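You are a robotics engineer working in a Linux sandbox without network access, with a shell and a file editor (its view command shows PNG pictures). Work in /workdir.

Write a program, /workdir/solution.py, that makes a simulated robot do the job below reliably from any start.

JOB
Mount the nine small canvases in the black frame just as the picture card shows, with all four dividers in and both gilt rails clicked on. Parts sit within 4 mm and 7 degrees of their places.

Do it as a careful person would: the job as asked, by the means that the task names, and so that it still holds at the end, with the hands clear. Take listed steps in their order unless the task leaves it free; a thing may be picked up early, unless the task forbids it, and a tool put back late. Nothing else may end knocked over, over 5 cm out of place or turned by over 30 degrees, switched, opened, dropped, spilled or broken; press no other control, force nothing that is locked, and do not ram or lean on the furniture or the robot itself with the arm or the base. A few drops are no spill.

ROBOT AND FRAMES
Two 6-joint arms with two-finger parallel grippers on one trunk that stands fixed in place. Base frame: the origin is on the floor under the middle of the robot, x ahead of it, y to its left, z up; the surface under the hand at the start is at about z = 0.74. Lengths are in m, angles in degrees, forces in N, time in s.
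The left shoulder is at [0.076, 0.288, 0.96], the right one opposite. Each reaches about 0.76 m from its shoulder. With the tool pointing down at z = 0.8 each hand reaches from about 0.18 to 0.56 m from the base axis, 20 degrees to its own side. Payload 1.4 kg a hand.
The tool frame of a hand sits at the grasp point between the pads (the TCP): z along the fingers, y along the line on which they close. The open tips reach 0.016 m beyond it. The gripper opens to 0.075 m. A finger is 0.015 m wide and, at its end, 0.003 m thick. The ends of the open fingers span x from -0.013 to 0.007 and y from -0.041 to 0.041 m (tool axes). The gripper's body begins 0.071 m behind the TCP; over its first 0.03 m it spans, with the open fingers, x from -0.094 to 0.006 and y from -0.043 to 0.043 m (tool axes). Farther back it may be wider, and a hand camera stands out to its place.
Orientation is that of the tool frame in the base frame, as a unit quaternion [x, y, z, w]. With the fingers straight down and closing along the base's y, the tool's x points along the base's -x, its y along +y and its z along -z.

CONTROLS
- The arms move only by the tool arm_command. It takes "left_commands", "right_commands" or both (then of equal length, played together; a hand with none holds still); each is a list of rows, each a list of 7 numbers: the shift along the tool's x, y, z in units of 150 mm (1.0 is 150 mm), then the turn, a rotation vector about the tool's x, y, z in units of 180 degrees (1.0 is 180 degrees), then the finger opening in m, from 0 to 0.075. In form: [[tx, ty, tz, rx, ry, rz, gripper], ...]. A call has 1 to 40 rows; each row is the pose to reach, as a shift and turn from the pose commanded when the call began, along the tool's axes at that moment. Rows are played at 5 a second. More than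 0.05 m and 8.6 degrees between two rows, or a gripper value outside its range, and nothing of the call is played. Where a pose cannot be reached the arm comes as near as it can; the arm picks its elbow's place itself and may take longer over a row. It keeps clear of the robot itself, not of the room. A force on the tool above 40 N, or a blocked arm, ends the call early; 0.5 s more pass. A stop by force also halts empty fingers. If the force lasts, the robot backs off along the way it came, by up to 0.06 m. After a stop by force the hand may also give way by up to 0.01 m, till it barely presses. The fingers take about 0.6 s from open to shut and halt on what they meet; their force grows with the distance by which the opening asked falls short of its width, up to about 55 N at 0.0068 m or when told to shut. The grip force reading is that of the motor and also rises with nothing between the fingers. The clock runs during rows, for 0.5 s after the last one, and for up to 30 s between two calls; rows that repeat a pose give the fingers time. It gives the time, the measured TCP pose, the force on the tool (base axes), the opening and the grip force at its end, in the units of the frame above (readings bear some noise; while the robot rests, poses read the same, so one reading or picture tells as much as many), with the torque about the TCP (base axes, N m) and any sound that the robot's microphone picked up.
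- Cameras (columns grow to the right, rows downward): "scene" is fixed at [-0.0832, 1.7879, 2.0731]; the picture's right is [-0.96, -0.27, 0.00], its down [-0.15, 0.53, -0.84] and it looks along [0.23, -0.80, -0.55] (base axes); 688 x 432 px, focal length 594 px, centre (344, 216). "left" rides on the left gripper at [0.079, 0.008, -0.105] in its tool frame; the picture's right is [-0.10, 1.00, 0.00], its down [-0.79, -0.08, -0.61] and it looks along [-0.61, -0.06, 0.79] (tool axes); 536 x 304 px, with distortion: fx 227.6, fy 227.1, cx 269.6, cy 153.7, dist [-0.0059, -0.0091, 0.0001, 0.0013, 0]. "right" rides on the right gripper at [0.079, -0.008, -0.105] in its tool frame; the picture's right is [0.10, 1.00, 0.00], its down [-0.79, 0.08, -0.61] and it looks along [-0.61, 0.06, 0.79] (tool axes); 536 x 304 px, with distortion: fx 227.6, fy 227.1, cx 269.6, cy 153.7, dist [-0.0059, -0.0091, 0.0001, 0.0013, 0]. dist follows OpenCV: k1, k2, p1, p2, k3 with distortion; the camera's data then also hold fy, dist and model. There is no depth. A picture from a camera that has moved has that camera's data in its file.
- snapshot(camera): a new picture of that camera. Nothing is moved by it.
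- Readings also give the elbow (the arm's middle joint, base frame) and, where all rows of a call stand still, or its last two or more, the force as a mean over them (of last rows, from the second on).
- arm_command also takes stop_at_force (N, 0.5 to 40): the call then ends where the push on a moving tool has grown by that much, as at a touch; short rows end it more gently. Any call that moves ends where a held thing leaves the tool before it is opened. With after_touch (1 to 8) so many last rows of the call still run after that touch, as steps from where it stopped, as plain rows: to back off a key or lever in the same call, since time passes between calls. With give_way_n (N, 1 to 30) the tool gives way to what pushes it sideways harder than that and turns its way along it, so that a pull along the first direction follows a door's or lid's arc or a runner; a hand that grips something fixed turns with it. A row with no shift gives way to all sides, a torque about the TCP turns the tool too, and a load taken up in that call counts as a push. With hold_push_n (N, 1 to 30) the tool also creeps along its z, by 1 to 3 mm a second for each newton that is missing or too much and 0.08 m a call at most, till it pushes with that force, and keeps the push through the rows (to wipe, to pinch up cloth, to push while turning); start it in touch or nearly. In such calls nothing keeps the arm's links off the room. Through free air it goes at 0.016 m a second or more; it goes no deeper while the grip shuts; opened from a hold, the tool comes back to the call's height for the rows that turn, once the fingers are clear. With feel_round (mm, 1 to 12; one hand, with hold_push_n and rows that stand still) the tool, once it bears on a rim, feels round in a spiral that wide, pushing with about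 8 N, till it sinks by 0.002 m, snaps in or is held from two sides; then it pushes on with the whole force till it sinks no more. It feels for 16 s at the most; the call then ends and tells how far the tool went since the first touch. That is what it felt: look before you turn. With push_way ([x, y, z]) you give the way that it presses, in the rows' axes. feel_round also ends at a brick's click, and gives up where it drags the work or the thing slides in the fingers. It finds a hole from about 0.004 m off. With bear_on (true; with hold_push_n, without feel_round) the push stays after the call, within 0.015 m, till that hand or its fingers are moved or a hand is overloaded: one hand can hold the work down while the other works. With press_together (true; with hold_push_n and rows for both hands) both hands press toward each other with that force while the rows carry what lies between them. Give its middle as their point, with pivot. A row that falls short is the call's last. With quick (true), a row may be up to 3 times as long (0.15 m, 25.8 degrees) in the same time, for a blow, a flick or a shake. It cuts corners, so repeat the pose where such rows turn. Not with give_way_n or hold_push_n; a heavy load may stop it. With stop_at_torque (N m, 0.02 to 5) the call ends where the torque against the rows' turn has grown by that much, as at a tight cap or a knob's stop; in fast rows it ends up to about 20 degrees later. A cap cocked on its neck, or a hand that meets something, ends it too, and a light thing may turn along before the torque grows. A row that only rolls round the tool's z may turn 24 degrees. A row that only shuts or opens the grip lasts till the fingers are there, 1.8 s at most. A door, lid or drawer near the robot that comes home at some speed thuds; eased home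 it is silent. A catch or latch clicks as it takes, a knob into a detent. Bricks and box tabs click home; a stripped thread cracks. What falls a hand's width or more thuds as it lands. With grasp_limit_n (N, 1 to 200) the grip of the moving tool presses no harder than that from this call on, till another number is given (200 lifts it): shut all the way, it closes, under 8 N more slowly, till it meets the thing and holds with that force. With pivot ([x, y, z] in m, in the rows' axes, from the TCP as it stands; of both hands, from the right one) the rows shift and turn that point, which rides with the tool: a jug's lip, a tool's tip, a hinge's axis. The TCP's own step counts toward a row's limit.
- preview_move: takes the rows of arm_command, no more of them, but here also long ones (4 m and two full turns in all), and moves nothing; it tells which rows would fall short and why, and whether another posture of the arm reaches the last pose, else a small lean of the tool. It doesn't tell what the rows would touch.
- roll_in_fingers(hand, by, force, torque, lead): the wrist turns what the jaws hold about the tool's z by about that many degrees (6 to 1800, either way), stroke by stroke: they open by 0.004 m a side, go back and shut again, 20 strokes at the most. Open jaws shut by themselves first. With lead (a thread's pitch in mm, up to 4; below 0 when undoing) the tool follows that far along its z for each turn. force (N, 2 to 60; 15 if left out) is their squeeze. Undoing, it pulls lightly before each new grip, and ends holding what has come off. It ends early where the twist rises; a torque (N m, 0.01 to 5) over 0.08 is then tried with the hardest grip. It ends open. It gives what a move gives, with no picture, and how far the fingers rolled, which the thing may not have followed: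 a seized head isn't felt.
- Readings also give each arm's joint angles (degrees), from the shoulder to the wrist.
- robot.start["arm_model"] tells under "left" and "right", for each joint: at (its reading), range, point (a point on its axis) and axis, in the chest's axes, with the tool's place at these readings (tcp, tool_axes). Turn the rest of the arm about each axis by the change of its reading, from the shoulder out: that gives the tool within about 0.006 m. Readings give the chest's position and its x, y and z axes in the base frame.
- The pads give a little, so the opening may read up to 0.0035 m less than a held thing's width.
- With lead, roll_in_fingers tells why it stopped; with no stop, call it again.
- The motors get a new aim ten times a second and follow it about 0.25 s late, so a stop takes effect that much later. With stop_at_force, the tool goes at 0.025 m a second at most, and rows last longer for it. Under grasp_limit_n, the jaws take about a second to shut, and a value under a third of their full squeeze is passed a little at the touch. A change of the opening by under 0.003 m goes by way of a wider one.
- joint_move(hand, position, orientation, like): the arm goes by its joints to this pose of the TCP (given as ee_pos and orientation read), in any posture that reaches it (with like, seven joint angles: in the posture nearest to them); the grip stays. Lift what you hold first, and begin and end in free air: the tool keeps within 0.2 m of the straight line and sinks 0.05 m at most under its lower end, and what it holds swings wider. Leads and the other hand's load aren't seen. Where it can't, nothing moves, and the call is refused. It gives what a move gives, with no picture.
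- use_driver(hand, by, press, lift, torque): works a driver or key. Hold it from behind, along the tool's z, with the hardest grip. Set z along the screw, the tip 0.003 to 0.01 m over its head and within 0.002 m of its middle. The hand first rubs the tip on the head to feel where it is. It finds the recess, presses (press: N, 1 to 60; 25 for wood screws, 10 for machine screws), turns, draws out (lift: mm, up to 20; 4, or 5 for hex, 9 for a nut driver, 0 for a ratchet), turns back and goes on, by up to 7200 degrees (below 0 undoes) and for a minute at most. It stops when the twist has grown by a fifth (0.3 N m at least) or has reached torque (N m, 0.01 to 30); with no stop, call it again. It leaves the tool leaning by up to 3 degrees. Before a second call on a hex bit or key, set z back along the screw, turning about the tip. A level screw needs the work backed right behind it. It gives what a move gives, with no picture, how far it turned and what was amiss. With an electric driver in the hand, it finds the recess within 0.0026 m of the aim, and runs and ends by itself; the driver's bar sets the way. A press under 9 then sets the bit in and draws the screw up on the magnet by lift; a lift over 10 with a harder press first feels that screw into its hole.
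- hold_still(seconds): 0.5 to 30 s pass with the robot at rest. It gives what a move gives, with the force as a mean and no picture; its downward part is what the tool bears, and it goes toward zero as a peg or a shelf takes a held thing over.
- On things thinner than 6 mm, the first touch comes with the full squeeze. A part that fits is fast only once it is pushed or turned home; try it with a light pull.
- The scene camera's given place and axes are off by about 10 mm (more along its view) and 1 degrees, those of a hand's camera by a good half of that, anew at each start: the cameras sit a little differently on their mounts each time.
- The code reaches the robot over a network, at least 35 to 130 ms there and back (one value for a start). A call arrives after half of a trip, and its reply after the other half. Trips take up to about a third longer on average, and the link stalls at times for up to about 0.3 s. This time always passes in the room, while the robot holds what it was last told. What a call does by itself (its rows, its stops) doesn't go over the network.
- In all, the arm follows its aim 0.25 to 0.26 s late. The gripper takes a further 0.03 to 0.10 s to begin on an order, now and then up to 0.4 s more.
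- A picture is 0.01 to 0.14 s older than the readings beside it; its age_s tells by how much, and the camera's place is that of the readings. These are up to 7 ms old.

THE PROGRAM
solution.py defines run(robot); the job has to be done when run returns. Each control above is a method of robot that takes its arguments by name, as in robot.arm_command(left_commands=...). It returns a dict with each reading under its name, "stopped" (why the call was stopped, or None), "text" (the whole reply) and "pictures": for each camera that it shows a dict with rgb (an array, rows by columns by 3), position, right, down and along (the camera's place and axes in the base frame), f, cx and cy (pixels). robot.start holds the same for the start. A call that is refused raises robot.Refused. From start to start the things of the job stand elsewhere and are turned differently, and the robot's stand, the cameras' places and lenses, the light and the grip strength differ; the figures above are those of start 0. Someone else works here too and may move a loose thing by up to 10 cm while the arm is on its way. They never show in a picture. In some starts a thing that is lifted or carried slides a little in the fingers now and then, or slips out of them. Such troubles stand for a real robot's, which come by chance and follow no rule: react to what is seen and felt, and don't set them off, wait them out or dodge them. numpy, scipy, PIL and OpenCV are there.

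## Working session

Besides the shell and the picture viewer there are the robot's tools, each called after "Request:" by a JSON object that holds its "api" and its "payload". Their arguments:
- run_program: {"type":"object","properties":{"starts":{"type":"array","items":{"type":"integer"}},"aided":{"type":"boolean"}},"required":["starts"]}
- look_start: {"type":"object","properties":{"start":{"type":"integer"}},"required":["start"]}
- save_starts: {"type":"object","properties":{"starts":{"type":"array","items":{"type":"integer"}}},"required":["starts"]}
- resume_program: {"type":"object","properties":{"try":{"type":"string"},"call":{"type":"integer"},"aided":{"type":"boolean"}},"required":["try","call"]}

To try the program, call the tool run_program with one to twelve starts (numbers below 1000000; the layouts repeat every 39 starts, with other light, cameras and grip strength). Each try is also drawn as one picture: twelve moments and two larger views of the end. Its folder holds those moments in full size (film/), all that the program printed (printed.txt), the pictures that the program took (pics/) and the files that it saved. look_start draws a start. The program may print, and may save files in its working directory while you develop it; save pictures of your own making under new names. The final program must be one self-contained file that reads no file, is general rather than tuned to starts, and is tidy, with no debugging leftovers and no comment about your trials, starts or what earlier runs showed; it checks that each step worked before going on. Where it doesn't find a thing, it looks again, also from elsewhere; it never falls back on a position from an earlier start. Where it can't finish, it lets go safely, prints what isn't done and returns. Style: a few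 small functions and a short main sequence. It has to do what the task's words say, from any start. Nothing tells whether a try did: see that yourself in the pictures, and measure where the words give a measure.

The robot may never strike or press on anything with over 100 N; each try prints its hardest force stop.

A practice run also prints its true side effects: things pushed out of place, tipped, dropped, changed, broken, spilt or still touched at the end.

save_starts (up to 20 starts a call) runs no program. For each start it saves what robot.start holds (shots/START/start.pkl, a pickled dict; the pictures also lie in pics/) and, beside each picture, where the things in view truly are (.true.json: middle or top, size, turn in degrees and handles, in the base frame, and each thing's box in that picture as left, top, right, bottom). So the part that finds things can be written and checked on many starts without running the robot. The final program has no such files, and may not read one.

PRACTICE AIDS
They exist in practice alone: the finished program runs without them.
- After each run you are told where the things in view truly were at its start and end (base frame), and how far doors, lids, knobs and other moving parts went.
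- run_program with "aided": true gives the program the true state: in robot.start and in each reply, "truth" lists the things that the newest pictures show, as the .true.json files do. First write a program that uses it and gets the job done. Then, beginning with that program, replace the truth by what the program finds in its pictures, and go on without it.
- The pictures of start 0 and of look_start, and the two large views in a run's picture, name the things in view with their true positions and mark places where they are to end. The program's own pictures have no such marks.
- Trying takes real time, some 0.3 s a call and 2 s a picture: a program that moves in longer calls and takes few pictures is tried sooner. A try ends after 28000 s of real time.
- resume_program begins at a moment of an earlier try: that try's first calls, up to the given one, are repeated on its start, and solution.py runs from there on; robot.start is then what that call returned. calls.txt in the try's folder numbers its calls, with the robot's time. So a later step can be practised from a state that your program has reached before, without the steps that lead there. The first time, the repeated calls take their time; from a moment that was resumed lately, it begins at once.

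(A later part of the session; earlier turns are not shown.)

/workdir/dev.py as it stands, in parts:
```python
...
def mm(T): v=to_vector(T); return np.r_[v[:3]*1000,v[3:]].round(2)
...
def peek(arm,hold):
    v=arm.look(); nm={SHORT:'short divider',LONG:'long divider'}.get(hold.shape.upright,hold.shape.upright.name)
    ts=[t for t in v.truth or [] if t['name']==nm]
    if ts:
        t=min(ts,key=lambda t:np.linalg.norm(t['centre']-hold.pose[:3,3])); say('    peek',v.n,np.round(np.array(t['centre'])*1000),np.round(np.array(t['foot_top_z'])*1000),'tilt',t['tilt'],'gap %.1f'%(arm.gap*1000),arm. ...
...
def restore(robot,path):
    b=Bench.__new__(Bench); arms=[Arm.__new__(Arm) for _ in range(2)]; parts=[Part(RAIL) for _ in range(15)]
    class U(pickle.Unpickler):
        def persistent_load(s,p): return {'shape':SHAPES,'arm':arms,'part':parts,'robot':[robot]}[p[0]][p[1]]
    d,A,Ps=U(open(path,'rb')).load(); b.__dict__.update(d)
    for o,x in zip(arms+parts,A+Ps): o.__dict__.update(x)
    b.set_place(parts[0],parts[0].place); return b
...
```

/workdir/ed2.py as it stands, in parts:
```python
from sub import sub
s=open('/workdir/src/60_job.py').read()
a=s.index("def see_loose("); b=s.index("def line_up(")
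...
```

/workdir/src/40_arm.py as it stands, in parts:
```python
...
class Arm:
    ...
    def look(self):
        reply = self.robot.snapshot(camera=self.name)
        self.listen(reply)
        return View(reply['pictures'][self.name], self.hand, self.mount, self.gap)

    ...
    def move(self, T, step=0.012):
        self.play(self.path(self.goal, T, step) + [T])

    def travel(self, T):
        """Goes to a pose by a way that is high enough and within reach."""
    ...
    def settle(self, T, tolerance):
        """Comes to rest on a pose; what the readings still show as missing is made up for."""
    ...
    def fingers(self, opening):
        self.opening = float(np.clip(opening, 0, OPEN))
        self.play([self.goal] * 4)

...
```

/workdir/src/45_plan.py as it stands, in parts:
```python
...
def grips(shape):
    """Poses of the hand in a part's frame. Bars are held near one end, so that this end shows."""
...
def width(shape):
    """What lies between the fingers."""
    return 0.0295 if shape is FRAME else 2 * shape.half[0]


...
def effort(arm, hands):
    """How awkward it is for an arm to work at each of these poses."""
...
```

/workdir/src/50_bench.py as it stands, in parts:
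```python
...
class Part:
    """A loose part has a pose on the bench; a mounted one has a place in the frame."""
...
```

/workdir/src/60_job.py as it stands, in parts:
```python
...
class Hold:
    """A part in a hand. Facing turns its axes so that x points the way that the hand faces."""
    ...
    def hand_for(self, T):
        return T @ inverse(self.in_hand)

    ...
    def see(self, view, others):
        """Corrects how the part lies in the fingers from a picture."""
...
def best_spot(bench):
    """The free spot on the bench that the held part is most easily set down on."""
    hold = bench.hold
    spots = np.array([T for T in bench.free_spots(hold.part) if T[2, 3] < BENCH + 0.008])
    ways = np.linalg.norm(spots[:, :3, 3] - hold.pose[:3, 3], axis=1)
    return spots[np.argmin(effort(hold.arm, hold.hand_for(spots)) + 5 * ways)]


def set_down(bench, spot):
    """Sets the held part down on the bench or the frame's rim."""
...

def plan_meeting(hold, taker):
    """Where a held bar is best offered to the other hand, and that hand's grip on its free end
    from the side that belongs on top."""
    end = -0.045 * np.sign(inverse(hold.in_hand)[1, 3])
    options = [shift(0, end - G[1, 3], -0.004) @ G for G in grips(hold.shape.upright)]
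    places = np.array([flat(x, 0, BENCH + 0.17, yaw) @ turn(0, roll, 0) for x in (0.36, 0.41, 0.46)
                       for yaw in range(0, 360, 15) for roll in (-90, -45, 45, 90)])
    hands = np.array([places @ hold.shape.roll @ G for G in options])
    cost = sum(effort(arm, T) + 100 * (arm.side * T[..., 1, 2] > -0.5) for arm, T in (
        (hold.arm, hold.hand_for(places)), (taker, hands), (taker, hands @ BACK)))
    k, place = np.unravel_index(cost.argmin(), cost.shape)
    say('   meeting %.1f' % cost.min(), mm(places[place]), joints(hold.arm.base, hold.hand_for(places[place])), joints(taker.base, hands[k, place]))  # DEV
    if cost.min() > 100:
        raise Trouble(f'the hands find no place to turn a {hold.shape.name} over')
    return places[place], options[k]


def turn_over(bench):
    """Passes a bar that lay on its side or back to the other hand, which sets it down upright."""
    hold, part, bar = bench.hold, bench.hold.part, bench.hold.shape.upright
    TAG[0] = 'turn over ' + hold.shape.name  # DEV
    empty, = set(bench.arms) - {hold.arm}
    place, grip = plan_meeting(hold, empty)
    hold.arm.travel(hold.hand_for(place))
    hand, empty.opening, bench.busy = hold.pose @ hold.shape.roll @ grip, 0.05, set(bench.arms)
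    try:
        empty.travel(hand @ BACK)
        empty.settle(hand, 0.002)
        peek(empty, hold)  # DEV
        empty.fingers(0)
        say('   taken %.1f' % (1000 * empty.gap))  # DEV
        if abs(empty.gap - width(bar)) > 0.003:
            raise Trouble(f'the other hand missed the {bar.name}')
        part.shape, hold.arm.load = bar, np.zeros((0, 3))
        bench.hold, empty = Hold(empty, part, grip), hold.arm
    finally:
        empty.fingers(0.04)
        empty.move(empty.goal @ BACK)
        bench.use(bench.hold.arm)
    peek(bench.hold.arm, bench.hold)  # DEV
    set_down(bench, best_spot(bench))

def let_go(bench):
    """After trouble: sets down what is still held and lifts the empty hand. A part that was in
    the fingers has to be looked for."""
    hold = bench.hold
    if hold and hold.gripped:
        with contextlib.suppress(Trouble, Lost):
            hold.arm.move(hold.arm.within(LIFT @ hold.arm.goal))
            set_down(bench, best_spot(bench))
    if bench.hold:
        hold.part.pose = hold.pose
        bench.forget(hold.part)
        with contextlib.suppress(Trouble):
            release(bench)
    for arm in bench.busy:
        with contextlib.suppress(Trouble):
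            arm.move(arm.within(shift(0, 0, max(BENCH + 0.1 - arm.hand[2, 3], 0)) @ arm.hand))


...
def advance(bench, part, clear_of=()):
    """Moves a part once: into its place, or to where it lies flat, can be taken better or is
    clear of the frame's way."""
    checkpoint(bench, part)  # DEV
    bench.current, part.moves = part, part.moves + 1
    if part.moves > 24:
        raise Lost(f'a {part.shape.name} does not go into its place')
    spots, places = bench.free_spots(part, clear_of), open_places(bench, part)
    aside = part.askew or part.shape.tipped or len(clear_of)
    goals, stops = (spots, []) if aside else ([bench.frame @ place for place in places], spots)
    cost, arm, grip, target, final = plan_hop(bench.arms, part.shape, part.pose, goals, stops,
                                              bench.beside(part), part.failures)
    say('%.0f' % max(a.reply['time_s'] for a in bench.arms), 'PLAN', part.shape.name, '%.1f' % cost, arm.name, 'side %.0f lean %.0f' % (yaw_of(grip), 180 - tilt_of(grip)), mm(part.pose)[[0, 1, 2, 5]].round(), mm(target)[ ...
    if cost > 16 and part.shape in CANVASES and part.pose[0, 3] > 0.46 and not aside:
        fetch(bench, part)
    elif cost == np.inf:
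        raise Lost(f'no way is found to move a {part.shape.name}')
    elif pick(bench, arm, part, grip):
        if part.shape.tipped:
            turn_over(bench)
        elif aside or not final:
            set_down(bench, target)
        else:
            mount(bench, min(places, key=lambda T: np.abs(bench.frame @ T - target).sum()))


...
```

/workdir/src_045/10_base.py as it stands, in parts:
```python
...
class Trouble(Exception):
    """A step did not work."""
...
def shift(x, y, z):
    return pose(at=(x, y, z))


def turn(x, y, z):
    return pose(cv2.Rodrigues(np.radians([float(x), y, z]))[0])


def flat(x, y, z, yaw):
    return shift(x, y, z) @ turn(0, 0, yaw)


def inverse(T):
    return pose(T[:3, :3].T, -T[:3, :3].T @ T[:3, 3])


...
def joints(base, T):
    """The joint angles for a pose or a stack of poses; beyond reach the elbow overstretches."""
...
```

```bash
cd /workdir; cat src/50_bench.py; cat dev.py; cat exp_drop.py; cat t60.py
```

```text
# ---------------------------------------------------------------- what lies where

# Stations of a hand: radius and swing round its shoulder, height, yaw and lean.
SEARCH = ((0.28, -45, 0.96, -30, 0), (0.42, -35, 0.96, -30, 0), (0.42, -25, 0.96, -10, 15),
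          (0.22, -30, 0.96, -60, -8), (0.45, -40, 0.96, -45, 15), (0.4, -30, 0.96, -25, 22),
          (0.34, -40, 0.93, -45, 14), (0.4, -45, 0.96, -70, 10), (0.33, -20, 0.96, 0, 5))
SURVEY = ((0.28, -50, 0.94, -20, -8), (0.42, -30, 0.94, -15, 6), (0.42, -4, 0.94, 0, 6),
          (0.42, 22, 0.94, 10, 6), (0.22, 40, 0.94, 10, -8), (0.2, -10, 0.94, 0, -8))
CLOSER = tuple((radius, swing, 0.88, swing + 30, lean)
               for radius, lean in ((0.5, 12), (0.36, 0), (0.24, -8)) for swing in (-45, -15, 15))
CARD_VIEWS = ((0.33, -25, 1.02, -28, 45), (0.4, -35, 0.98, -20, 45), (0.4, -10, 1.0, -45, 45))
PARKED = (0.26, 55, 0.96, 55, 0)
# Views round the frame: yaw, lean and distance.
CALIBRATION = ((0, 0, 0.3), (-60, 0, 0.25), (-25, 22, 0.3), (0, 28, 0.42), (0, 10, 0.42),
               (0, 22, 0.24), (60, 0, 0.25), (0, 0, 0.21))
WHOLE_FRAME = outline(FRAME)[::7]


def from_side(T, side):
    """Rates the places of a camera by how well they look at a pose from one of its sides."""
    return lambda eyes: 4 * np.abs(unit(eyes) @ T[:3, 0] - 0.5 * side)


class Part:
    """A loose part has a pose on the bench; a mounted one has a place in the frame."""

    def __init__(self, shape):
        self.shape, self.pose, self.place = shape, None, None
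        self.just_found, self.askew = False, False
        self.moves, self.misses, self.failures = 0, 0, 0


class Bench:
    """The two arms and what they have seen of the frame, the card and the parts."""

    def __init__(self, robot):
        self.sounds, self.hold = [], None
        self.left = Arm(robot, 'left', 1, self.sounds)
        self.right = Arm(robot, 'right', -1, self.sounds)
        self.arms, self.busy = (self.left, self.right), {self.left, self.right}
        self.parts = [Part(shape) for shape in (*DIVIDERS, *DIVIDERS, *CANVASES, RAIL, RAIL)]
        self.places = {SHORT: [flat(x, 0, 0.006, 0) for x in (-0.033, 0.033)],
                       LONG: [flat(0, y, 0.006, 90) for y in (-0.033, 0.033)],
                       RAIL: [flat(x, 0, 0.016, 0) for x in (-0.107, 0.107)]}
        self.frame, self.body, self.fixed, self.hints = None, FRAME, [], []
        self.edge, self.span, self.current, self.slides = None, None, None, 0

    @property
    def clicks(self):
        """How many rails are clicked on, by what has been heard."""
        return self.sounds.count('snap') - self.sounds.count('pop')

    def use(self, arm):
        """Parks the arms that are not this one."""
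        for other in self.busy - {arm}:
            other.travel(other.around(*PARKED))
        self.busy = {arm} - {None}
        return arm

    def look_from(self, arm, station):
        with contextlib.suppress(Trouble):
            self.use(arm).travel(arm.within(arm.around(*station)))
        return arm.look()

    def look_at(self, points, rate):
        """A picture of the points by the arm that sees them best."""
        arm = min(self.arms, key=lambda arm: np.linalg.norm(points.mean(0) - arm.base)
                  - 0.15 * (arm in self.busy))
        self.use(arm).opening = 0
        arm.travel(arm.vantage(points, rate))
        return arm.look()

    def set_place(self, part, place):
        """Notes that a part is mounted, or no longer; the frame's model then shows that."""
        part.place, bars, canvases = place, frame_boxes(), []
        for other in self.mounted():
            (bars if other.shape in BARS else canvases).extend(other.shape.boxes_at(other.place))
        self.body = Shape('frame', bars, 0.004, loose=canvases)

    def mounted(self):
        return [part for part in self.parts if part.place is not None]

    def loose(self, but=None):
        return [part for part in self.parts
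                if part.place is None and part.pose is not None and part is not but]

    def missing(self):
        return [part for part in self.parts if part.pose is None]

    def scene(self, part):
        """The bodies that may lie beside a part or hide it."""
        return [(self.body, self.frame)] + [(other.shape, other.pose) for other in self.loose(part)
                                            if distance(other.pose, part.pose) < 0.15]

    def obstacles(self, but=None):
        return (self.fixed + [block(part.shape, part.pose) for part in self.loose(but)]
                + [block(part.shape, self.frame @ part.place) for part in self.mounted()])

    def is_over_frame(self, T, room=0.0):
        return (np.abs(inverse(self.frame) @ T)[:2, 3] < FRAME.half + room).all()

    def beside(self, part):
        """What the fingers have to keep clear of as they take a part."""
        frame = [] if self.is_over_frame(part.pose) else [block(FRAME, self.frame)]
        return self.obstacles(part) + frame

    def free_spots(self, part, avoid=()):
        """Poses where a part may be set down: on the bench, and for bars on the frame's rim."""
        points, is_bar = outline(part.shape), part.shape in BARS
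        poses = np.array([flat(x, y, BENCH, yaw_of(self.frame) + yaw)
                          for x in np.arange(max(self.edge + 0.04, 0.24), 0.52, 0.028)
                          for y in np.arange(-0.46, 0.44, 0.04)
                          for yaw in (range(0, 180, 15) if is_bar else range(0, 360, 30))])
        obstacles = self.obstacles(part) + [block(FRAME, T) for T in (self.frame, *avoid)]
        x, y, _ = np.moveaxis(carried(poses, points), -1, 0)
        free = ((intrusion(poses, points, obstacles) < -0.018) & (x.min(1) > self.edge + 0.01)
                & (y.min(1) > self.span[0]) & (y.max(1) < self.span[1]))
        if not free.any():
            raise Lost(f'the bench has no room for a {part.shape.name}')
        rims = np.array([self.frame @ flat(x, y, 0.016, 90)
                         for x in (-0.011, 0.011) for y in (-0.112, 0.112)])
        rim_free = intrusion(rims, points, self.obstacles(part)) < -0.005
        return [*poses[free], *rims[rim_free & (is_bar and not len(avoid))]]

    def calibrate(self, arm):
        """Finds the frame, and from views of it how the arm and its camera truly stand."""
        TAG[0] = 'calibrate'  # DEV
        views = [self.look_from(arm, station) for station in SEARCH[:3]]
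        arm.find_mount(views)
        arm.opening = 0
        for view in itertools.chain(views, (self.look_from(arm, station) for station in SEARCH)):
            frame, quality = find_frame(view, FRAME, view.on_bench(268, 110), 1)
            if quality > 0.6:
                self.frame = frame
                if any(self.circle_frame(arm) for _ in range(2)):
                    return self.frame
        raise Lost(f'the {arm.name} camera does not find the frame')

    def calibrate_both(self):
        """Calibrates the arms and, if the frame has stayed, lets them agree on where it is."""
        left, right = [self.calibrate(arm) for arm in self.arms]
        if distance(left, right) < 0.02:
            half = (right - left)[:3, 3] / 2
            self.frame = shift(*-half) @ right
            for arm in self.arms:
                arm.base = arm.base + arm.side * half
                arm.goal = arm.corrected(arm.aim)

    def circle_frame(self, arm):
        """Calibrates an arm on views of the frame from all round; tells whether they agree."""
        centre, sightings, misfit = self.frame[:3, 3], [], np.inf
        bearing = np.degrees(np.arctan2(*(centre - arm.base)[1::-1]))
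        for yaw, lean, away in CALIBRATION:
            with contextlib.suppress(Trouble):
                arm.travel(arm.within(facing(centre, bearing + yaw, lean, away, 28)))
            view = arm.look()
            if sightings:
                spread, searches = [0.015] * 3 + [4] * 3, (16, 10, 6, 4, 3, 2)
                seen, quality = view.fit(FRAME, self.frame, spread, (), searches)
            else:
                seen, quality = find_frame(view, FRAME, centre, 1)
            if quality > (0.5 if sightings else 0.6):
                guess = levelled(self.frame if sightings else seen, BENCH)
                sightings.append((arm.reading, inverse(view.camera) @ seen))
                self.frame, misfit = arm.calibrate(sightings, guess)
        say('calibrate', arm.name, len(sightings), '%.2f' % misfit, arm.offsets, mm(self.frame))  # DEV
        return len(sightings) >= 6 and misfit < 2.5

    def see_frame(self, view, held=()):
        """Corrects the frame's pose from a picture; tells whether it is where it was thought."""
        first = None
        for slack, searches in ((1, (12, 8, 5, 3, 2)), (3, (24, 20, 14, 10, 6, 4, 2))):
            spread = (0.005 * slack, 0.005 * slack, 0.004, 1, 1, 1.5 * slack)
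            seen, quality = view.fit(self.body, self.frame, spread, held, searches)
            say('    frame %.2f' % quality, mm(inverse(self.frame) @ seen))  # DEV
            if quality > (0.47 if slack > 1 and distance(seen, first) < 0.001 else 0.55):
                self.frame = seen
                return True
            first = seen
        return False

    def find_frame_again(self, arm):
        """Looks for the frame from above; what the hand holds stays in it."""
        TAG[0] = 'frame again'  # DEV
        for station in SEARCH:
            view = self.look_from(arm, station)
            frame, quality = find_frame(view, self.body, self.frame[:3, 3], 0.2, self.frame)
            say('  frame again %.2f' % quality)  # DEV
            if quality > 0.55:
                self.frame = frame
                return
        raise Lost('the frame is not found')

    def check_frame(self, points=WHOLE_FRAME, rate=lambda eyes: 0):
        """A picture of points of the frame, in which the frame's pose is found anew."""
        view = self.look_at(apply(self.frame, points), rate)
        if not self.see_frame(view):
            self.find_frame_again(*self.busy)
            view = self.look_at(apply(self.frame, points), rate)
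            self.see_frame(view)
        return view

    def read_card(self):
        """Finds the picture card and notes each canvas's place from it."""
        TAG[0] = 'card'  # DEV
        views = []
        for station in CARD_VIEWS:
            views += [self.look_from(arm, station) for arm in (self.right, self.left)]
            card = find_card(views)
            order = read_card(views, card)
            if order:
                for shape, cell in zip(order, CELLS):
                    self.places[shape] = [flat(*cell, 0.006, 0)]
                self.left.card = self.right.card = card
                self.fixed.append((card @ shift(0.056, 0.018, 0), np.array([0.21, 0.098]), 0.265))
                return
        raise Lost('the picture card is not read')

    def heights_at(self, T):
        """The heights above the bench that a stray canvas may lie at here."""
        if distance(T, self.frame) < 0.24:
            return BENCH + np.array([0.006, 0.016, 0.028])
        if any(distance(T, part.pose) < 0.1 for part in self.loose()):
            return BENCH + np.array([0.011, 0.022])
        return ()

    def is_on_bench(self, seen):
        """Whether a sighting lies on the bench, and not in it or in the card's drawing."""
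        x, y, z = seen.pose[:3, 3]
        sight = np.linspace(seen.eye, (x, y, z), 40)
        return (0.15 < x < 0.92 and abs(y) < 0.7 and -0.006 < z - BENCH < 0.04
                and room_to_card(self.left.card, sight) > 0.017)

    def likely(self, found):
        """The sightings that may be loose parts, best first."""
        return sorted((seen for seen in found if seen.quality > 0.22 and self.is_on_bench(seen)),
                      key=lambda seen: -seen.quality)

    def detect(self, view, shapes, heights=lambda T: ()):
        """The sightings of these shapes in a picture."""
        middle = view.on_bench(268, 90)
        found = [seen for shape in CANVASES if shape in shapes
                 for seen in find_canvas(view, shape, middle, heights)]
        for kinds in (DIVIDERS, (RAIL,)):
            if set(shapes) & set(kinds):
                found += find_bars(view, kinds, middle)
        return self.likely(found)

    def is_known(self, seen):
        """Whether a sighting shows a part whose place is known."""
        for part in self.loose() + self.mounted():
            T = part.pose if part.place is None else self.frame @ part.place
            spots = seen.pose, sighted(seen.eye, seen.pose, T[2, 3])
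            if seen.shape in CANVASES:
                same = seen.quality < 0.68 and min(distance(T, spot) for spot in spots) < 0.038
            elif seen.measured:
                same = coincide(T, seen.pose, 0.0095, 0.007)
            else:
                same = any(coincide(T, spot, part.shape.half[0] + 0.007, 1) for spot in spots)
            if same and (part.shape in BARS) == (seen.shape in BARS):
                return True
        return False

    def adopt(self, found, doubt=0.0):
        """Gives the missing parts the poses of their sure sightings; returns the unsure ones."""
        for seen in found:
            part = next((part for part in self.missing() if part.shape is seen.shape.upright), None)
            least = 0.55 if seen.shape in BARS else 0.68
            if part and seen.quality > least - doubt and not self.is_known(seen):
                beside = [(self.frame, FRAME.half, 1)]
                beside += [(other.pose, other.shape.half, 1) for other in self.loose()]
                height = seen.pose[2, 3] - BENCH
                on_rest = part.shape in DIVIDERS and abs(height - REST_HEIGHT) < 0.005
                part.askew = (intrusion(seen.pose, outline(part.shape), beside) > 0
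                              or (height > 0.005 and not on_rest) or abs(seen.pose[2, 1]) > 0.04)
                part.shape, part.pose, part.just_found = seen.shape, seen.pose, doubt > 0
                if on_rest and not part.askew:
                    self.add_rest(part)
                say('  found', part.shape.name, mm(part.pose), '%.2f' % seen.quality, 'askew' * bool(part.askew))  # DEV
        return self.unknown(found)

    def unknown(self, found):
        """The poses of those sightings that may be missing parts."""
        wanted = [part.shape for part in self.missing()]
        return [seen.pose for seen in found
                if seen.shape.upright in wanted and not self.is_known(seen)]

    def add_rest(self, divider):
        self.fixed.append((levelled(divider.pose, BENCH), np.array([0.024, 0.075]), REST_HEIGHT))

    def survey(self):
        """Finds the parts, the rest under the dividers and the free part of the bench."""
        TAG[0] = 'survey'  # DEV
        left, right = ([self.look_from(arm, station) for station in SURVEY] for arm in self.arms)
        found = [seen for views, shapes in ((left, BARS), (right, CANVASES))
                 for view in views for seen in self.detect(view, shapes)]
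        found.sort(key=lambda seen: -seen.quality)
        rest, quality = find_rest(left, found)
        say('  rest %.2f' % quality, rest is not None and mm(rest))  # DEV
        if quality > 0.5:
            for part, (_, place) in zip(self.parts, ON_REST):
                part.pose = rest @ place
                self.add_rest(part)
        self.hints = self.adopt(found)[:6]
        self.locate()
        for part in self.parts: report(self, part, left + right)  # DEV
        self.edge = find_bench_edge(left + right)
        self.left.glare = self.right.glare = find_glare(left + right)
        ys = np.concatenate([apply(part.pose, outline(part.shape))[:, 1] for part in self.loose()])
        self.span = max(ys.min(), -0.5), min(ys.max() + 0.02, 0.5)
        for part in self.loose():
            if part.shape in DIVIDERS and part.pose[2, 3] < BENCH + 0.007:
                self.add_rest(part)

    def forget(self, part):
        """Notes that a part has to be looked for, first where it was last."""
        self.hints.append(part.pose)
        part.shape, part.pose = part.shape.upright, None

    def forget_like(self, part):
        """Forgets a part and those like it, which may have moved with it or been taken for it."""
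        kinds = DIVIDERS if part.shape.upright in DIVIDERS else (part.shape.upright,)
        for other in (part, *self.loose(part)):
            if other.pose is not None and other.shape.upright in kinds:
                self.forget(other)

    def look_round(self, T):
        """Looks for the missing parts round a pose from either side; gives what is still unsure."""
        square = np.array([(x, y, 0) for x in (-1, 1) for y in (-1, 1)])
        size = (0.06, 0.11, 0) if any(part.shape in BARS for part in self.missing()) else 0.07
        points = apply(levelled(T, BENCH + 0.01), np.r_[size * square, 0.03 * square])
        views, unsure = [], []
        for side in (1, -1):
            if self.missing():
                views.append(self.look_at(points, from_side(T, side)))
                canvases = [part.shape for part in self.missing() if part.shape in CANVASES]
                unsure += self.adopt(self.detect(views[-1], canvases, self.heights_at), 0.14)
        snap(self, T, views)  # DEV
        others = [(self.body, self.frame)] + [(part.shape, part.pose) for part in self.loose()
                                              if distance(part.pose, T) < 0.2]
        bars = [seen for bar in BARS if bar in [part.shape for part in self.missing()]
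                for seen in find_stray_bars(Views(*views), bar, T, others)]
        return unsure + self.adopt(self.likely(bars), 0.05)

    def locate(self):
        """Finds the missing parts. If one does not turn up, another may have been taken for it."""
        if not self.search():
            self.forget_like(self.missing()[0])
            if not self.search():
                raise Lost(f'a {self.missing()[0].shape.name} is not found')

    def search(self):
        """Looks for the missing parts near the hints, then all over; tells whether all show."""
        TAG[0] = 'locate'  # DEV
        arms, looked = self.arms[::-1], []
        if any(part.shape in BARS for part in self.missing()):
            arms = self.arms
            self.check_frame()
        stations = [(arm, station) for tour in (SURVEY, CLOSER) for arm in arms for station in tour]
        while self.missing():
            if self.hints:
                T = self.hints.pop(0)
                if all(distance(T, spot) > 0.035 or abs(T[:3, 0] @ spot[:3, 0]) < 0.8
                       for spot in looked):
                    looked.append(T)
                    self.hints += self.look_round(T)[:1]
            elif stations:
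                view = self.look_from(*stations.pop(0))
                found = self.detect(view, [part.shape for part in self.missing()], self.heights_at)
                self.hints = self.unknown(found)[:2]
            else:
                return False
        self.hints = []
        return True
# dev harness: loads the sources, adds logging
import glob,pickle,time,os,sys,json
for _f in sorted(glob.glob('/workdir/src/[0-9]*.py')): exec(compile(open(_f).read(),_f,'exec'))
np.set_printoptions(suppress=True,linewidth=200,precision=2)
def tilt_of(T): return np.degrees(np.arccos(np.clip(T[2, 2], -1, 1)))
def mm(T): v=to_vector(T); return np.r_[v[:3]*1000,v[3:]].round(2)
def say(*a):
    with open('log.txt','a') as f: print(*a,file=f)
def draw(view,items,K=2,gam=0.6):
    im=cv2.resize((255*np.clip(view.rgb/255.,0,1)**gam).astype(np.uint8),None,fx=K,fy=K,interpolation=cv2.INTER_CUBIC)
    for i,(s,T) in enumerate(items):
        P,n,c=view.edges(s,T,items[:i]+items[i+1:])
        if len(P)==0: continue
        uv=view.pixels(apply(T,P)); off,st=find_edges(view.sharp,uv,n,c,2)
        for u,o,w in zip(uv,off,st):
            cv2.circle(im,tuple(np.round(((u+.5)*K-.5)*8).astype(int)),6,(0,255,0) if abs(o)<1 and w>10 else (255,0,0),-1,cv2.LINE_AA,3)
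    return im
def wr(n,im): cv2.imwrite(n,im[...,::-1])
def things(arm):
    return arm.robot.snapshot(camera=arm.name)['truth']
def tpose(t): return flat(t['centre'][0],t['centre'][1],t['foot_top_z'][0],t['yaw'])
_VIEWS=[]; TAG=['']
def _look(self):
    r=self.robot.snapshot(camera=self.name); p=r['pictures'][self.name]; self.listen(r)
    if r.get('heard'): say('   HEARD in snapshot',r['heard'])
    with open('views.pkl','ab') as f: pickle.dump(dict(n=len(_VIEWS),arm=self.name,p={k:v for k,v in p.items() if k!='rgb'},base=self.base,reading=self.reading,offsets=self.offsets,mount=self.mount,gap=self.gap,truth=r.get('truth'),tag=TAG[0],time=self.reply['time_s']),f)
    _VIEWS.append(1); v=View(p,self.hand,self.mount,self.gap); v.n=len(_VIEWS)-1; v.truth=r.get('truth'); return v
Arm.look=_look
def views(d,final=False):
    out=[]; fs=[f for f in sorted(glob.glob(d+'/pics/*.png'),key=lambda f:int(f.split('/')[-1].split('_')[0])) if int(f.split('/')[-1].split('_')[0])>0]
    with open(d+'/views.pkl','rb') as f:
        while True:
            try: out.append(pickle.load(f))
            except EOFError: break
    last={m['arm']:m for m in out}
    for m,f in zip(out,fs[len(fs)-len(out):] if len(fs)>len(out) else fs):
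        m['file']=f
        if final: m.update({k:v for k,v in last[m['arm']].items() if k in('offsets','mount','base')})
    return out
def mkview(m):
    base=np.array([.06,.3 if m['arm']=='left' else -.3,.96])
    v=View(dict(m['p'],rgb=cv2.imread(m['file'])[...,::-1].copy()),forward(m.get('base',base),joints(base,m['reading'])+m['offsets']),m['mount'],m['gap']); v.n=m['n']; v.truth=m['truth']; return v
def grid(ims,c):
    h=max(i.shape[0] for i in ims); w=max(i.shape[1] for i in ims); o=np.zeros(((len(ims)+c-1)//c*h,c*w,3),np.uint8)
    for k,i in enumerate(ims): o[k//c*h:k//c*h+i.shape[0],k%c*w:k%c*w+i.shape[1]]=i
    return o
def truth_in_frame(view,shape,place):
    if not getattr(view,'truth',None): return ''
    try:
        F=tpose([t for t in view.truth if 'frame' in t['name']][0]); S=F@place
        nm={SHORT:'short divider',LONG:'long divider'}.get(shape.upright,shape.upright.name)
        t=min((t for t in view.truth if t['name']==nm),key=lambda t:np.linalg.norm(t['centre']-S[:3,3]))
        d=apply(inverse(S),np.array(t['centre']))*1000
        return 'TRUE(%.0f %.0f z %.0f..%.0f yaw %.0f)'%(d[0],d[1],(t['foot_top_z'][0]-BENCH-place[2,3])*1000,(t['foot_top_z'][1]-BENCH-place[2,3]-shape.height)*1000,(t['yaw']-yaw_of(S)+90)%180-90)
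    except Exception as e: return 'TRUE?'
def report(bench,part,vs):
    nm={SHORT:'short divider',LONG:'long divider'}.get(part.shape,part.shape.name)
    ts=[t for v in vs for t in (v.truth or []) if t['name']==nm]
    if not ts: return say('  seen',nm,mm(part.pose)[[0,1,2,5]])
    t=min(ts,key=lambda t:np.linalg.norm(t['centre']-part.pose[:3,3])); e=mm(inverse(tpose(t))@part.pose)[[0,1,2,5]]
    say('  seen',nm,mm(part.pose)[[0,1,2,5]].round(0),'err',e.round(0))
def truth_of(view,shape,T):
    if not getattr(view,'truth',None): return ''
    nm={SHORT:'short divider',LONG:'long divider'}.get(shape.upright,shape.upright.name)
    ts=[t for t in view.truth if t['name']==nm]
    if not ts: return 'T?'
    t=min(ts,key=lambda t:np.linalg.norm(t['centre']-T[:3,3]))
    d=apply(inverse(T),np.array(t['centre']))*1000-[0,0,shape.height*500]
    return 'T(%.0f %.0f %.0f tilt %.0f/%.0f)'%(*d,t['tilt'],tilt_of(T))
def peek(arm,hold):
    v=arm.look(); nm={SHORT:'short divider',LONG:'long divider'}.get(hold.shape.upright,hold.shape.upright.name)
    ts=[t for t in v.truth or [] if t['name']==nm]
    if ts:
        t=min(ts,key=lambda t:np.linalg.norm(t['centre']-hold.pose[:3,3])); say('    peek',v.n,np.round(np.array(t['centre'])*1000),np.round(np.array(t['foot_top_z'])*1000),'tilt',t['tilt'],'gap %.1f'%(arm.gap*1000),arm.reply[arm.name+'_contact_force'])
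def snap(bench,T,vs):
    if len(vs)==2 and any(p.shape in BARS for p in bench.missing()):
        nm=lambda s:s.name+str(s.tipped or '')
        with open('pairs.pkl','ab') as f: pickle.dump(dict(T=T,n=[v.n for v in vs],frame=bench.frame,card=bench.left.card,parts=[(nm(p.shape),p.pose,p.place) for p in bench.parts]),f)
_note=Arm.note
def _n(self,reply):
    _note(self,reply)
    t=[l for l in reply.get('text','').split('\n') if l.strip() and not re.match(r'(left|right)_[a-z_ ]+: [-\[0-9]|time_s|chest|stops so far|(left|right) joints allow',l)]
    if VERBOSE[0] and hasattr(self,'aim'): say('      call',getattr(self.robot,'n',0),self.name,'%.1f'%reply['time_s'],mm(self.reading)[:3],'trunk %.3f'%room_to_trunk(self.hand),'lim %.0f'%self.reaches(self.hand), reply[self.name+'_joint angles'])
    if t and reply is not self.robot.start: say('   TEXT',self.name,' | '.join(t)[:400])
Arm.note=_n
_travel=Arm.travel
def _t(self,T,*a):
    if self.reply['time_s']>CAP[0]: CAP[0]=1e9; raise Lost('dev time cap')
    _travel(self,T,*a)
Arm.travel=_t
CAP=[3000]; VERBOSE=[0]; RESUME=[None]
class Counted:
    def __init__(s,r,n=0): s.r=r; s.n=n; s.start=r.start; s.Refused=r.Refused
    def __getattr__(s,k):
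        def f(**a): s.n+=1; return getattr(s.r,k)(**a)
        return f
SHAPES={s.name+str(s.tipped or ''):s for s in (FRAME,*BARS,*CANVASES)}
def checkpoint(bench,part=None):
    class P(pickle.Pickler):
        def persistent_id(s,o):
            if isinstance(o,Shape): return ('shape',o.name+str(o.tipped or ''))
            if isinstance(o,Arm): return ('arm',bench.arms.index(o))
            if isinstance(o,Part): return ('part',bench.parts.index(o))
            if isinstance(o,Counted): return ('robot',0)
    n=bench.left.robot.n
    with open('state_%d.pkl'%n,'wb') as f: P(f).dump((bench.__dict__,[dict(a.__dict__,reply={k:v for k,v in a.reply.items() if k!='pictures'}) for a in bench.arms],[p.__dict__ for p in bench.parts]))
    say('CHECKPOINT',n,part and part.shape.name)
def restore(robot,path):
    b=Bench.__new__(Bench); arms=[Arm.__new__(Arm) for _ in range(2)]; parts=[Part(RAIL) for _ in range(15)]
    class U(pickle.Unpickler):
        def persistent_load(s,p): return {'shape':SHAPES,'arm':arms,'part':parts,'robot':[robot]}[p[0]][p[1]]
    d,A,Ps=U(open(path,'rb')).load(); b.__dict__.update(d)
    for o,x in zip(arms+parts,A+Ps): o.__dict__.update(x)
    b.set_place(parts[0],parts[0].place); return b
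_run=run
def run(robot):
    import traceback
    global Bench,prepare
    robot=Counted(robot)
    try:
        if RESUME[0]:
            robot.n=int(RESUME[0].split('_')[-1][:-4]); b=restore(robot,'/workdir/runs/'+RESUME[0]); Bench=lambda r:b; prepare=lambda b:0
        _run(robot)
    except Exception: say(traceback.format_exc()); print('FAILED',traceback.format_exc()[-300:])
    say('END cpu %.0f calls %d'%(time.process_time(),robot.n))
exec(open('/workdir/dev.py').read())
import random
# practice only: lets each bar fall once on its way, to exercise the recovery
B=[None]; DROPPED=set(); ARMED=[False]; rnd=random.Random(os.getcwd())
KINDS=lambda s: s in BARS
_send=Arm.send
def send(self,aims):
    b=B[0]
    if ARMED[0] and b.hold and b.hold.arm is self:
        ARMED[0]=False; rows=in_steps(self.aim,aims); k=rnd.randint(1,len(rows)); _send(self,rows[:k])
        hold=b.hold; self.goal=self.corrected(self.aim); self.opening=width(hold.shape)+.004; _send(self,[self.aim]*3); self.opening=0; _send(self,[self.aim]*4)
        say('DROP',hold.shape.name,mm(hold.pose).round()); peek(self,hold)
        self.goal,self.trim=self.hand,np.zeros(6); raise Trouble('dropped for practice')
    _send(self,aims)
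Arm.send=send
_mount=mount
def mount(bench,place):
    key=(bench.hold.shape.name,len(bench.mounted()))
    if key not in DROPPED and KINDS(bench.hold.shape): DROPPED.add(key); ARMED[0]=True
    _mount(bench,place)
_np=next_part
def next_part(bench):
    B[0]=bench
    loose=[p for p in bench.loose() if p.shape in BARS]
    if not loose: raise Lost('all bars in')
    return min(loose,key=lambda p:(not p.askew,{SHORT:0,LONG:1,RAIL:3}[p.shape.upright],p is not bench.current,np.linalg.norm(p.pose[:3,3]-bench.right.base)))
CAP[0]=1500
exec(open('dev.py').read())
say=print
b=restore(None,sorted(glob.glob('runs/045_start31/state_*.pkl'))[0])
for arm in b.arms:
  for shape in (BARS[3],BARS[4],BARS[5],BARS[8]):
    for G in grips(shape)[::4]:
        p=Part(shape); h=Hold(arm,p,G)
        try: plan_meeting(h,[a for a in b.arms if a is not arm][0])
        except Trouble as e: print(e)
```

```bash
cd /workdir; cat > e.py <<'EOF'
import re
p='src/60_job.py'; s=open(p).read()
a=s.index('def plan_meeting'); b=s.index('def let_go')
s=s[:a]+'''def plan_meeting(hold, taker):
    """Where a held bar is best offered to the other hand, which takes its free end a quarter turn
    nearer to its top: (place, the bar as that hand then holds it, that hand's grip)."""
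    end, bar = -0.045 * np.sign(inverse(hold.in_hand)[1, 3]), hold.shape
    options = [(shape, shift(0, end - G[1, 3], -0.003) @ G) for shape in BARS for G in grips(shape)
               if shape.upright is bar.upright and abs(shape.tipped) == abs(bar.tipped) - 90]
    places = np.array([flat(x, y, BENCH + 0.15, yaw) @ turn(0, roll, 0)
                       for x in (0.36, 0.41, 0.46) for y in (-0.06, 0, 0.06)
                       for yaw in range(0, 360, 15) for roll in (-55, -45, -35, 35, 45, 55)])
    hands = np.array([places @ bar.roll @ inverse(shape.roll) @ G for shape, G in options])
    cost = sum(effort(arm, T) + 100 * (arm.side * T[..., 1, 2] > -0.4) for arm, T in (
        (hold.arm, hold.hand_for(places)), (taker, hands), (taker, hands @ BACK)))
    k, place = np.unravel_index(cost.argmin(), cost.shape)
    say('   meeting %.1f' % cost.min(), bar.tipped, options[k][0].tipped, mm(places[place]), joints(hold.arm.base, hold.hand_for(places[place])), joints(taker.base, hands[k, place]))  # DEV
    if cost.min() > 100:
        raise Trouble(f'the hands find no place to turn a {bar.name} over')
    return places[place], *options[k]


def hand_over(bench):
    """Passes a bar that lay on its side or back to the other hand, and so turns it."""
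    hold, part = bench.hold, bench.hold.part
    TAG[0] = 'turn over ' + hold.shape.name  # DEV
    empty, = set(bench.arms) - {hold.arm}
    place, shape, grip = plan_meeting(hold, empty)
    hold.arm.travel(hold.hand_for(place))
    hand = hold.pose @ hold.shape.roll @ inverse(shape.roll) @ grip
    empty.opening, bench.busy = 0.05, set(bench.arms)
    try:
        empty.travel(hand @ BACK)
        empty.settle(hand, 0.002)
        peek(empty, hold)  # DEV
        empty.fingers(0)
        say('   taken %.1f' % (1000 * empty.gap))  # DEV
        if abs(empty.gap - width(shape)) > 0.003:
            raise Trouble(f'the other hand missed the {shape.name}')
        part.shape, hold.arm.load = shape, np.zeros((0, 3))
        bench.hold, empty = Hold(empty, part, grip), hold.arm
    finally:
        empty.fingers(0.04)
        empty.move(empty.goal @ BACK)
        bench.use(bench.hold.arm)
    bench.hold.see(bench.hold.arm.look(), [])


'''+s[b:]
s=s.replace('''        if part.shape.tipped:
            turn_over(bench)
        elif aside''','''        if part.shape.tipped:
            while part.shape.tipped:
                hand_over(bench)
            set_down(bench, best_spot(bench))
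        elif aside''')
open(p,'w').write(s)
EOF
python3 e.py
cat > t60.py <<'EOF'
exec(open('dev.py').read())
say=print
b=restore(None,sorted(glob.glob('runs/045_start31/state_*.pkl'))[0])
for arm in b.arms:
  for shape in (BARS[3],BARS[4],BARS[5]):
    for G in grips(shape)[::3]:
        p=Part(shape); h=Hold(arm,p,G); t=time.time()
        try: plan_meeting(h,[a for a in b.arms if a is not arm][0])
        except Trouble as e: print(e)
print(time.time()-t)
EOF
python3 t60.py; sed -n 1,62p src/40_arm.py | tail -22; sed -n 62,110p src/40_arm.py
```

```text
   meeting 9.5 90 0 [360.   -60.   890.   -49.89 -38.28 -95.84] [-32.79  27.76 106.75  21.92 -51.26  29.22] [ 19.82  20.8  105.91  31.49  28.09 -40.34]
   meeting 10.2 90 0 [ 360.    -60.    890.    -56.82  -32.8  -109.14] [-31.02  18.63 122.49   0.17 -47.81  31.35] [ 19.76  12.85 117.37  21.65  21.75 -55.27]
   meeting 11.5 90 0 [360.   -60.   890.   -21.56 -52.06 -41.42] [-45.55  11.29 136.94 -23.28  -7.55 -89.68] [ 21.5   14.04 113.21  40.39  39.99  11.31]
   meeting 13.9 90 0 [360.   -60.   890.   -21.56 -52.06 -41.42] [ -31.95   14.28  132.22  -15.36  -42.31 -100.09] [ 21.5   14.04 113.21  40.39  39.99  11.31]
   meeting 11.3 -90 0 [360.     0.   890.   -63.64  26.36 122.24] [-42.1    4.59 145.96 -25.51  -2.38 -91.67] [31.2  24.61 98.11 47.46 36.96  5.44]
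   meeting 12.6 -90 0 [360.   -60.   890.   -63.64  26.36 122.24] [-36.17  12.05 135.19 -19.49 -31.12 -95.9 ] [ 21.5   14.04 113.21  40.39  39.99  11.31]
   meeting 9.6 -90 0 [360.   -60.   890.   -28.71  49.73  55.15] [-30.8   31.63  98.86  34.66 -54.01  12.57] [ 19.76  12.85 117.37  21.65  21.75 -55.27]
   meeting 10.7 -90 0 [360.   -60.   890.   -21.56  52.06  41.42] [-27.82  23.11 115.42   9.71 -55.11  16.68] [ 21.33   5.46 126.91  14.95  13.31 -70.25]
   meeting 9.5 180 90 [360.   -60.   890.   -49.89 -38.28 -95.84] [-33.2   28.08 106.85  21.03 -51.09  29.82] [ 19.51  20.51 106.19  31.66  28.21 -40.  ]
   meeting 10.2 180 90 [ 360.    -60.    890.    -56.82  -32.8  -109.14] [-31.5   18.9  122.79  -0.82 -47.51  31.91] [ 19.48  12.45 117.76  21.77  21.88 -55.01]
   meeting 9.6 180 -90 [360.   -60.   890.   -28.71  49.73  55.15] [-31.22  31.73  99.28  33.59 -53.9   13.26] [ 19.48  12.45 117.76  21.77  21.88 -55.01]
   meeting 10.7 180 -90 [360.   -60.   890.   -21.56  52.06  41.42] [-28.26  23.16 116.02   8.53 -54.87  17.33] [ 21.14   4.94 127.37  15.06  13.42 -70.08]
   meeting 11.3 90 0 [360.     0.   890.    21.56 -52.06  41.42] [ 43.59   2.13 147.87 -24.99   1.16  90.81] [-29.73  20.31 105.96  34.95 -37.78  -1.12]
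   meeting 13.1 90 0 [360.    60.   890.    21.56 -52.06  41.42] [ 37.27   9.73 137.52 -19.91  30.25  95.13] [-20.99  16.65 110.37  41.04 -40.1  -11.97]
   meeting 9.6 90 0 [360.     0.   890.    56.82 -32.8  109.14] [ 23.44  26.27 106.12  43.02  55.26  -0.02] [-28.    19.73 109.25  20.31 -17.7   62.89]
   meeting 10.7 90 0 [360.   -60.   890.    56.82 -32.8  109.14] [ 10.94   4.13 139.14   7.34  56.06 -13.81] [-35.48  25.72 100.92  20.86 -13.77  69.51]
   meeting 9.5 -90 0 [360.   -60.   890.    35.82  46.69 -68.82] [ 15.83  20.57 115.28  42.96  54.99  -1.45] [-34.33  33.34  88.39  30.29 -21.95  54.86]
   meeting 10.2 -90 0 [360.     0.   890.    35.82  46.69 -68.82] [ 27.52   2.98 143.57 -13.41  39.97 -43.06] [-27.37  27.45  97.21  30.07 -25.07  48.08]
   meeting 11.7 -90 0 [ 360.      0.    890.     63.64   26.36 -122.24] [ 37.98   0.95 147.87 -23.05  13.72  94.14] [-29.73  20.31 105.96  34.95 -37.78  -1.12]
   meeting 14.4 -90 0 [ 360.     60.    890.     63.64   26.36 -122.24] [ 32.87  11.93 134.76 -16.1   41.61  99.28] [-20.99  16.65 110.37  41.04 -40.1  -11.97]
   meeting 9.5 180 -90 [360.   -60.   890.    35.82  46.69 -68.82] [ 16.35  20.65 115.73  41.7   54.98  -2.35] [-34.12  32.92  88.95  30.23 -22.05  54.66]
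   meeting 10.2 180 -90 [360.     0.   890.    35.82  46.69 -68.82] [ 28.12   3.51 143.73 -14.45  39.53 -43.6 ] [-27.11  27.09  97.63  30.12 -25.18  47.82]
   meeting 9.6 180 90 [360.     0.   890.    56.82 -32.8  109.14] [ 23.9   26.27 106.67  41.81  55.22  -0.82] [-27.79  19.28 109.76  20.31 -17.8   62.71]
   meeting 10.7 180 90 [360.   -60.   890.    56.82 -32.8  109.14] [ 11.53   4.2  139.82   5.83  55.77 -14.73] [-35.33  25.23 101.53  20.77 -13.85  69.38]
0.29897618293762207
    (7, 14, 21, 28))])


def finger_edges(gap):
    """Points along the outlines of both fingers, in the tool frame, and the outlines' ways."""
    sides = [(FINGER_OUTLINE[k], FINGER_OUTLINE[k + 1] - FINGER_OUTLINE[k], (j + 0.5) / count)
             for k, count in enumerate((14, 3, 2, 14, 12, 6)) for j in range(count)]
    points = np.array([corner + share * way for corner, way, share in sides]) + [0, gap / 2, 0]
    along = unit(np.array([way for _, way, _ in sides]))
    return np.r_[points, points * [1, -1, 1]], np.r_[along, along * [-1, 1, -1]]


class Arm:
    """Moves one hand in true coordinates: the motors' readings corrected by joint offsets."""

    def __init__(self, robot, name, side, sounds):
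        self.robot, self.name, self.side, self.sounds = robot, name, side, sounds
        self.base = self.read_base = np.array([0.06, 0.3 * side, 0.96])
        self.offsets, self.opening, self.trim = np.zeros(6), OPEN, np.zeros(6)
        self.card, self.glare = flat(2, 0, BENCH, -90), KDTree([(9, 9)])
        self.load = np.zeros((0, 3))
        self.note(robot.start)
        self.note(robot.start)
        self.first = self.aim = self.reading
        self.goal = self.hand
        lens = robot.start['pictures'][name]
        axes = Rotation.from_matrix(np.c_[lens['right'], lens['down'], lens['along']]).as_matrix()
        self.mount = self.rough_mount = inverse(self.reading) @ pose(axes, lens['position'])

    def note(self, reply):
        self.reply, self.gap = reply, reply[self.name + '_finger_gap']
        self.reading = pose(Rotation.from_quat(reply[self.name + '_orientation']).as_matrix(),
                            reply[self.name + '_ee_pos'])
        self.listen(reply)

    def listen(self, reply):
        self.sounds += re.findall('snap|pop', str(reply.get('heard')))

    def corrected(self, T):
        return forward(self.base, joints(self.read_base, T) + self.offsets)

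    def as_read(self, T):
        return forward(self.read_base, joints(self.base, T) - self.offsets)

    @property
    def hand(self):
        return self.corrected(self.reading)

    def reaches(self, T):
        return margin(self.base, T, self.offsets)

    def rooms(self, T, taper=50):
        """How far the hand and its load are from the robot's body and from the card."""
        points = carried(T, np.r_[HULL, self.load])
        body = np.minimum(room_to_trunk(T), points[..., len(HULL):, 0].min(-1, initial=1) - 0.18)
        return np.array([body, room_to_card(self.card, points, taper) - 0.005])

    def around(self, radius, swing, z, yaw, lean):
        """A pose round the shoulder; angles count outward, to the arm's own side."""
        x, y, _ = apply(flat(*self.base, swing * self.side), np.array([radius, 0, 0]))
        return hand_at(x, y, z, yaw * self.side, lean)

    def within(self, T, spare=8, room=0.018):
        """The pose, drawn in until the arm reaches it, and kept off the robot and the card."""
        off_body, off_card = np.array([0.003, 0, 0]), [0, 0, 0.002] - 0.003 * self.card[:3, 1]
        for _ in range(80):
            at_body, at_card = self.rooms(T, 2.5) < (room, 0.01)
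            if at_body or at_card:
                T = shift(*at_body * off_body + at_card * off_card) @ T
            elif self.reaches(T) < spare:
                out = (T[:3, 3] - self.base) * [1, 1, 0]
```

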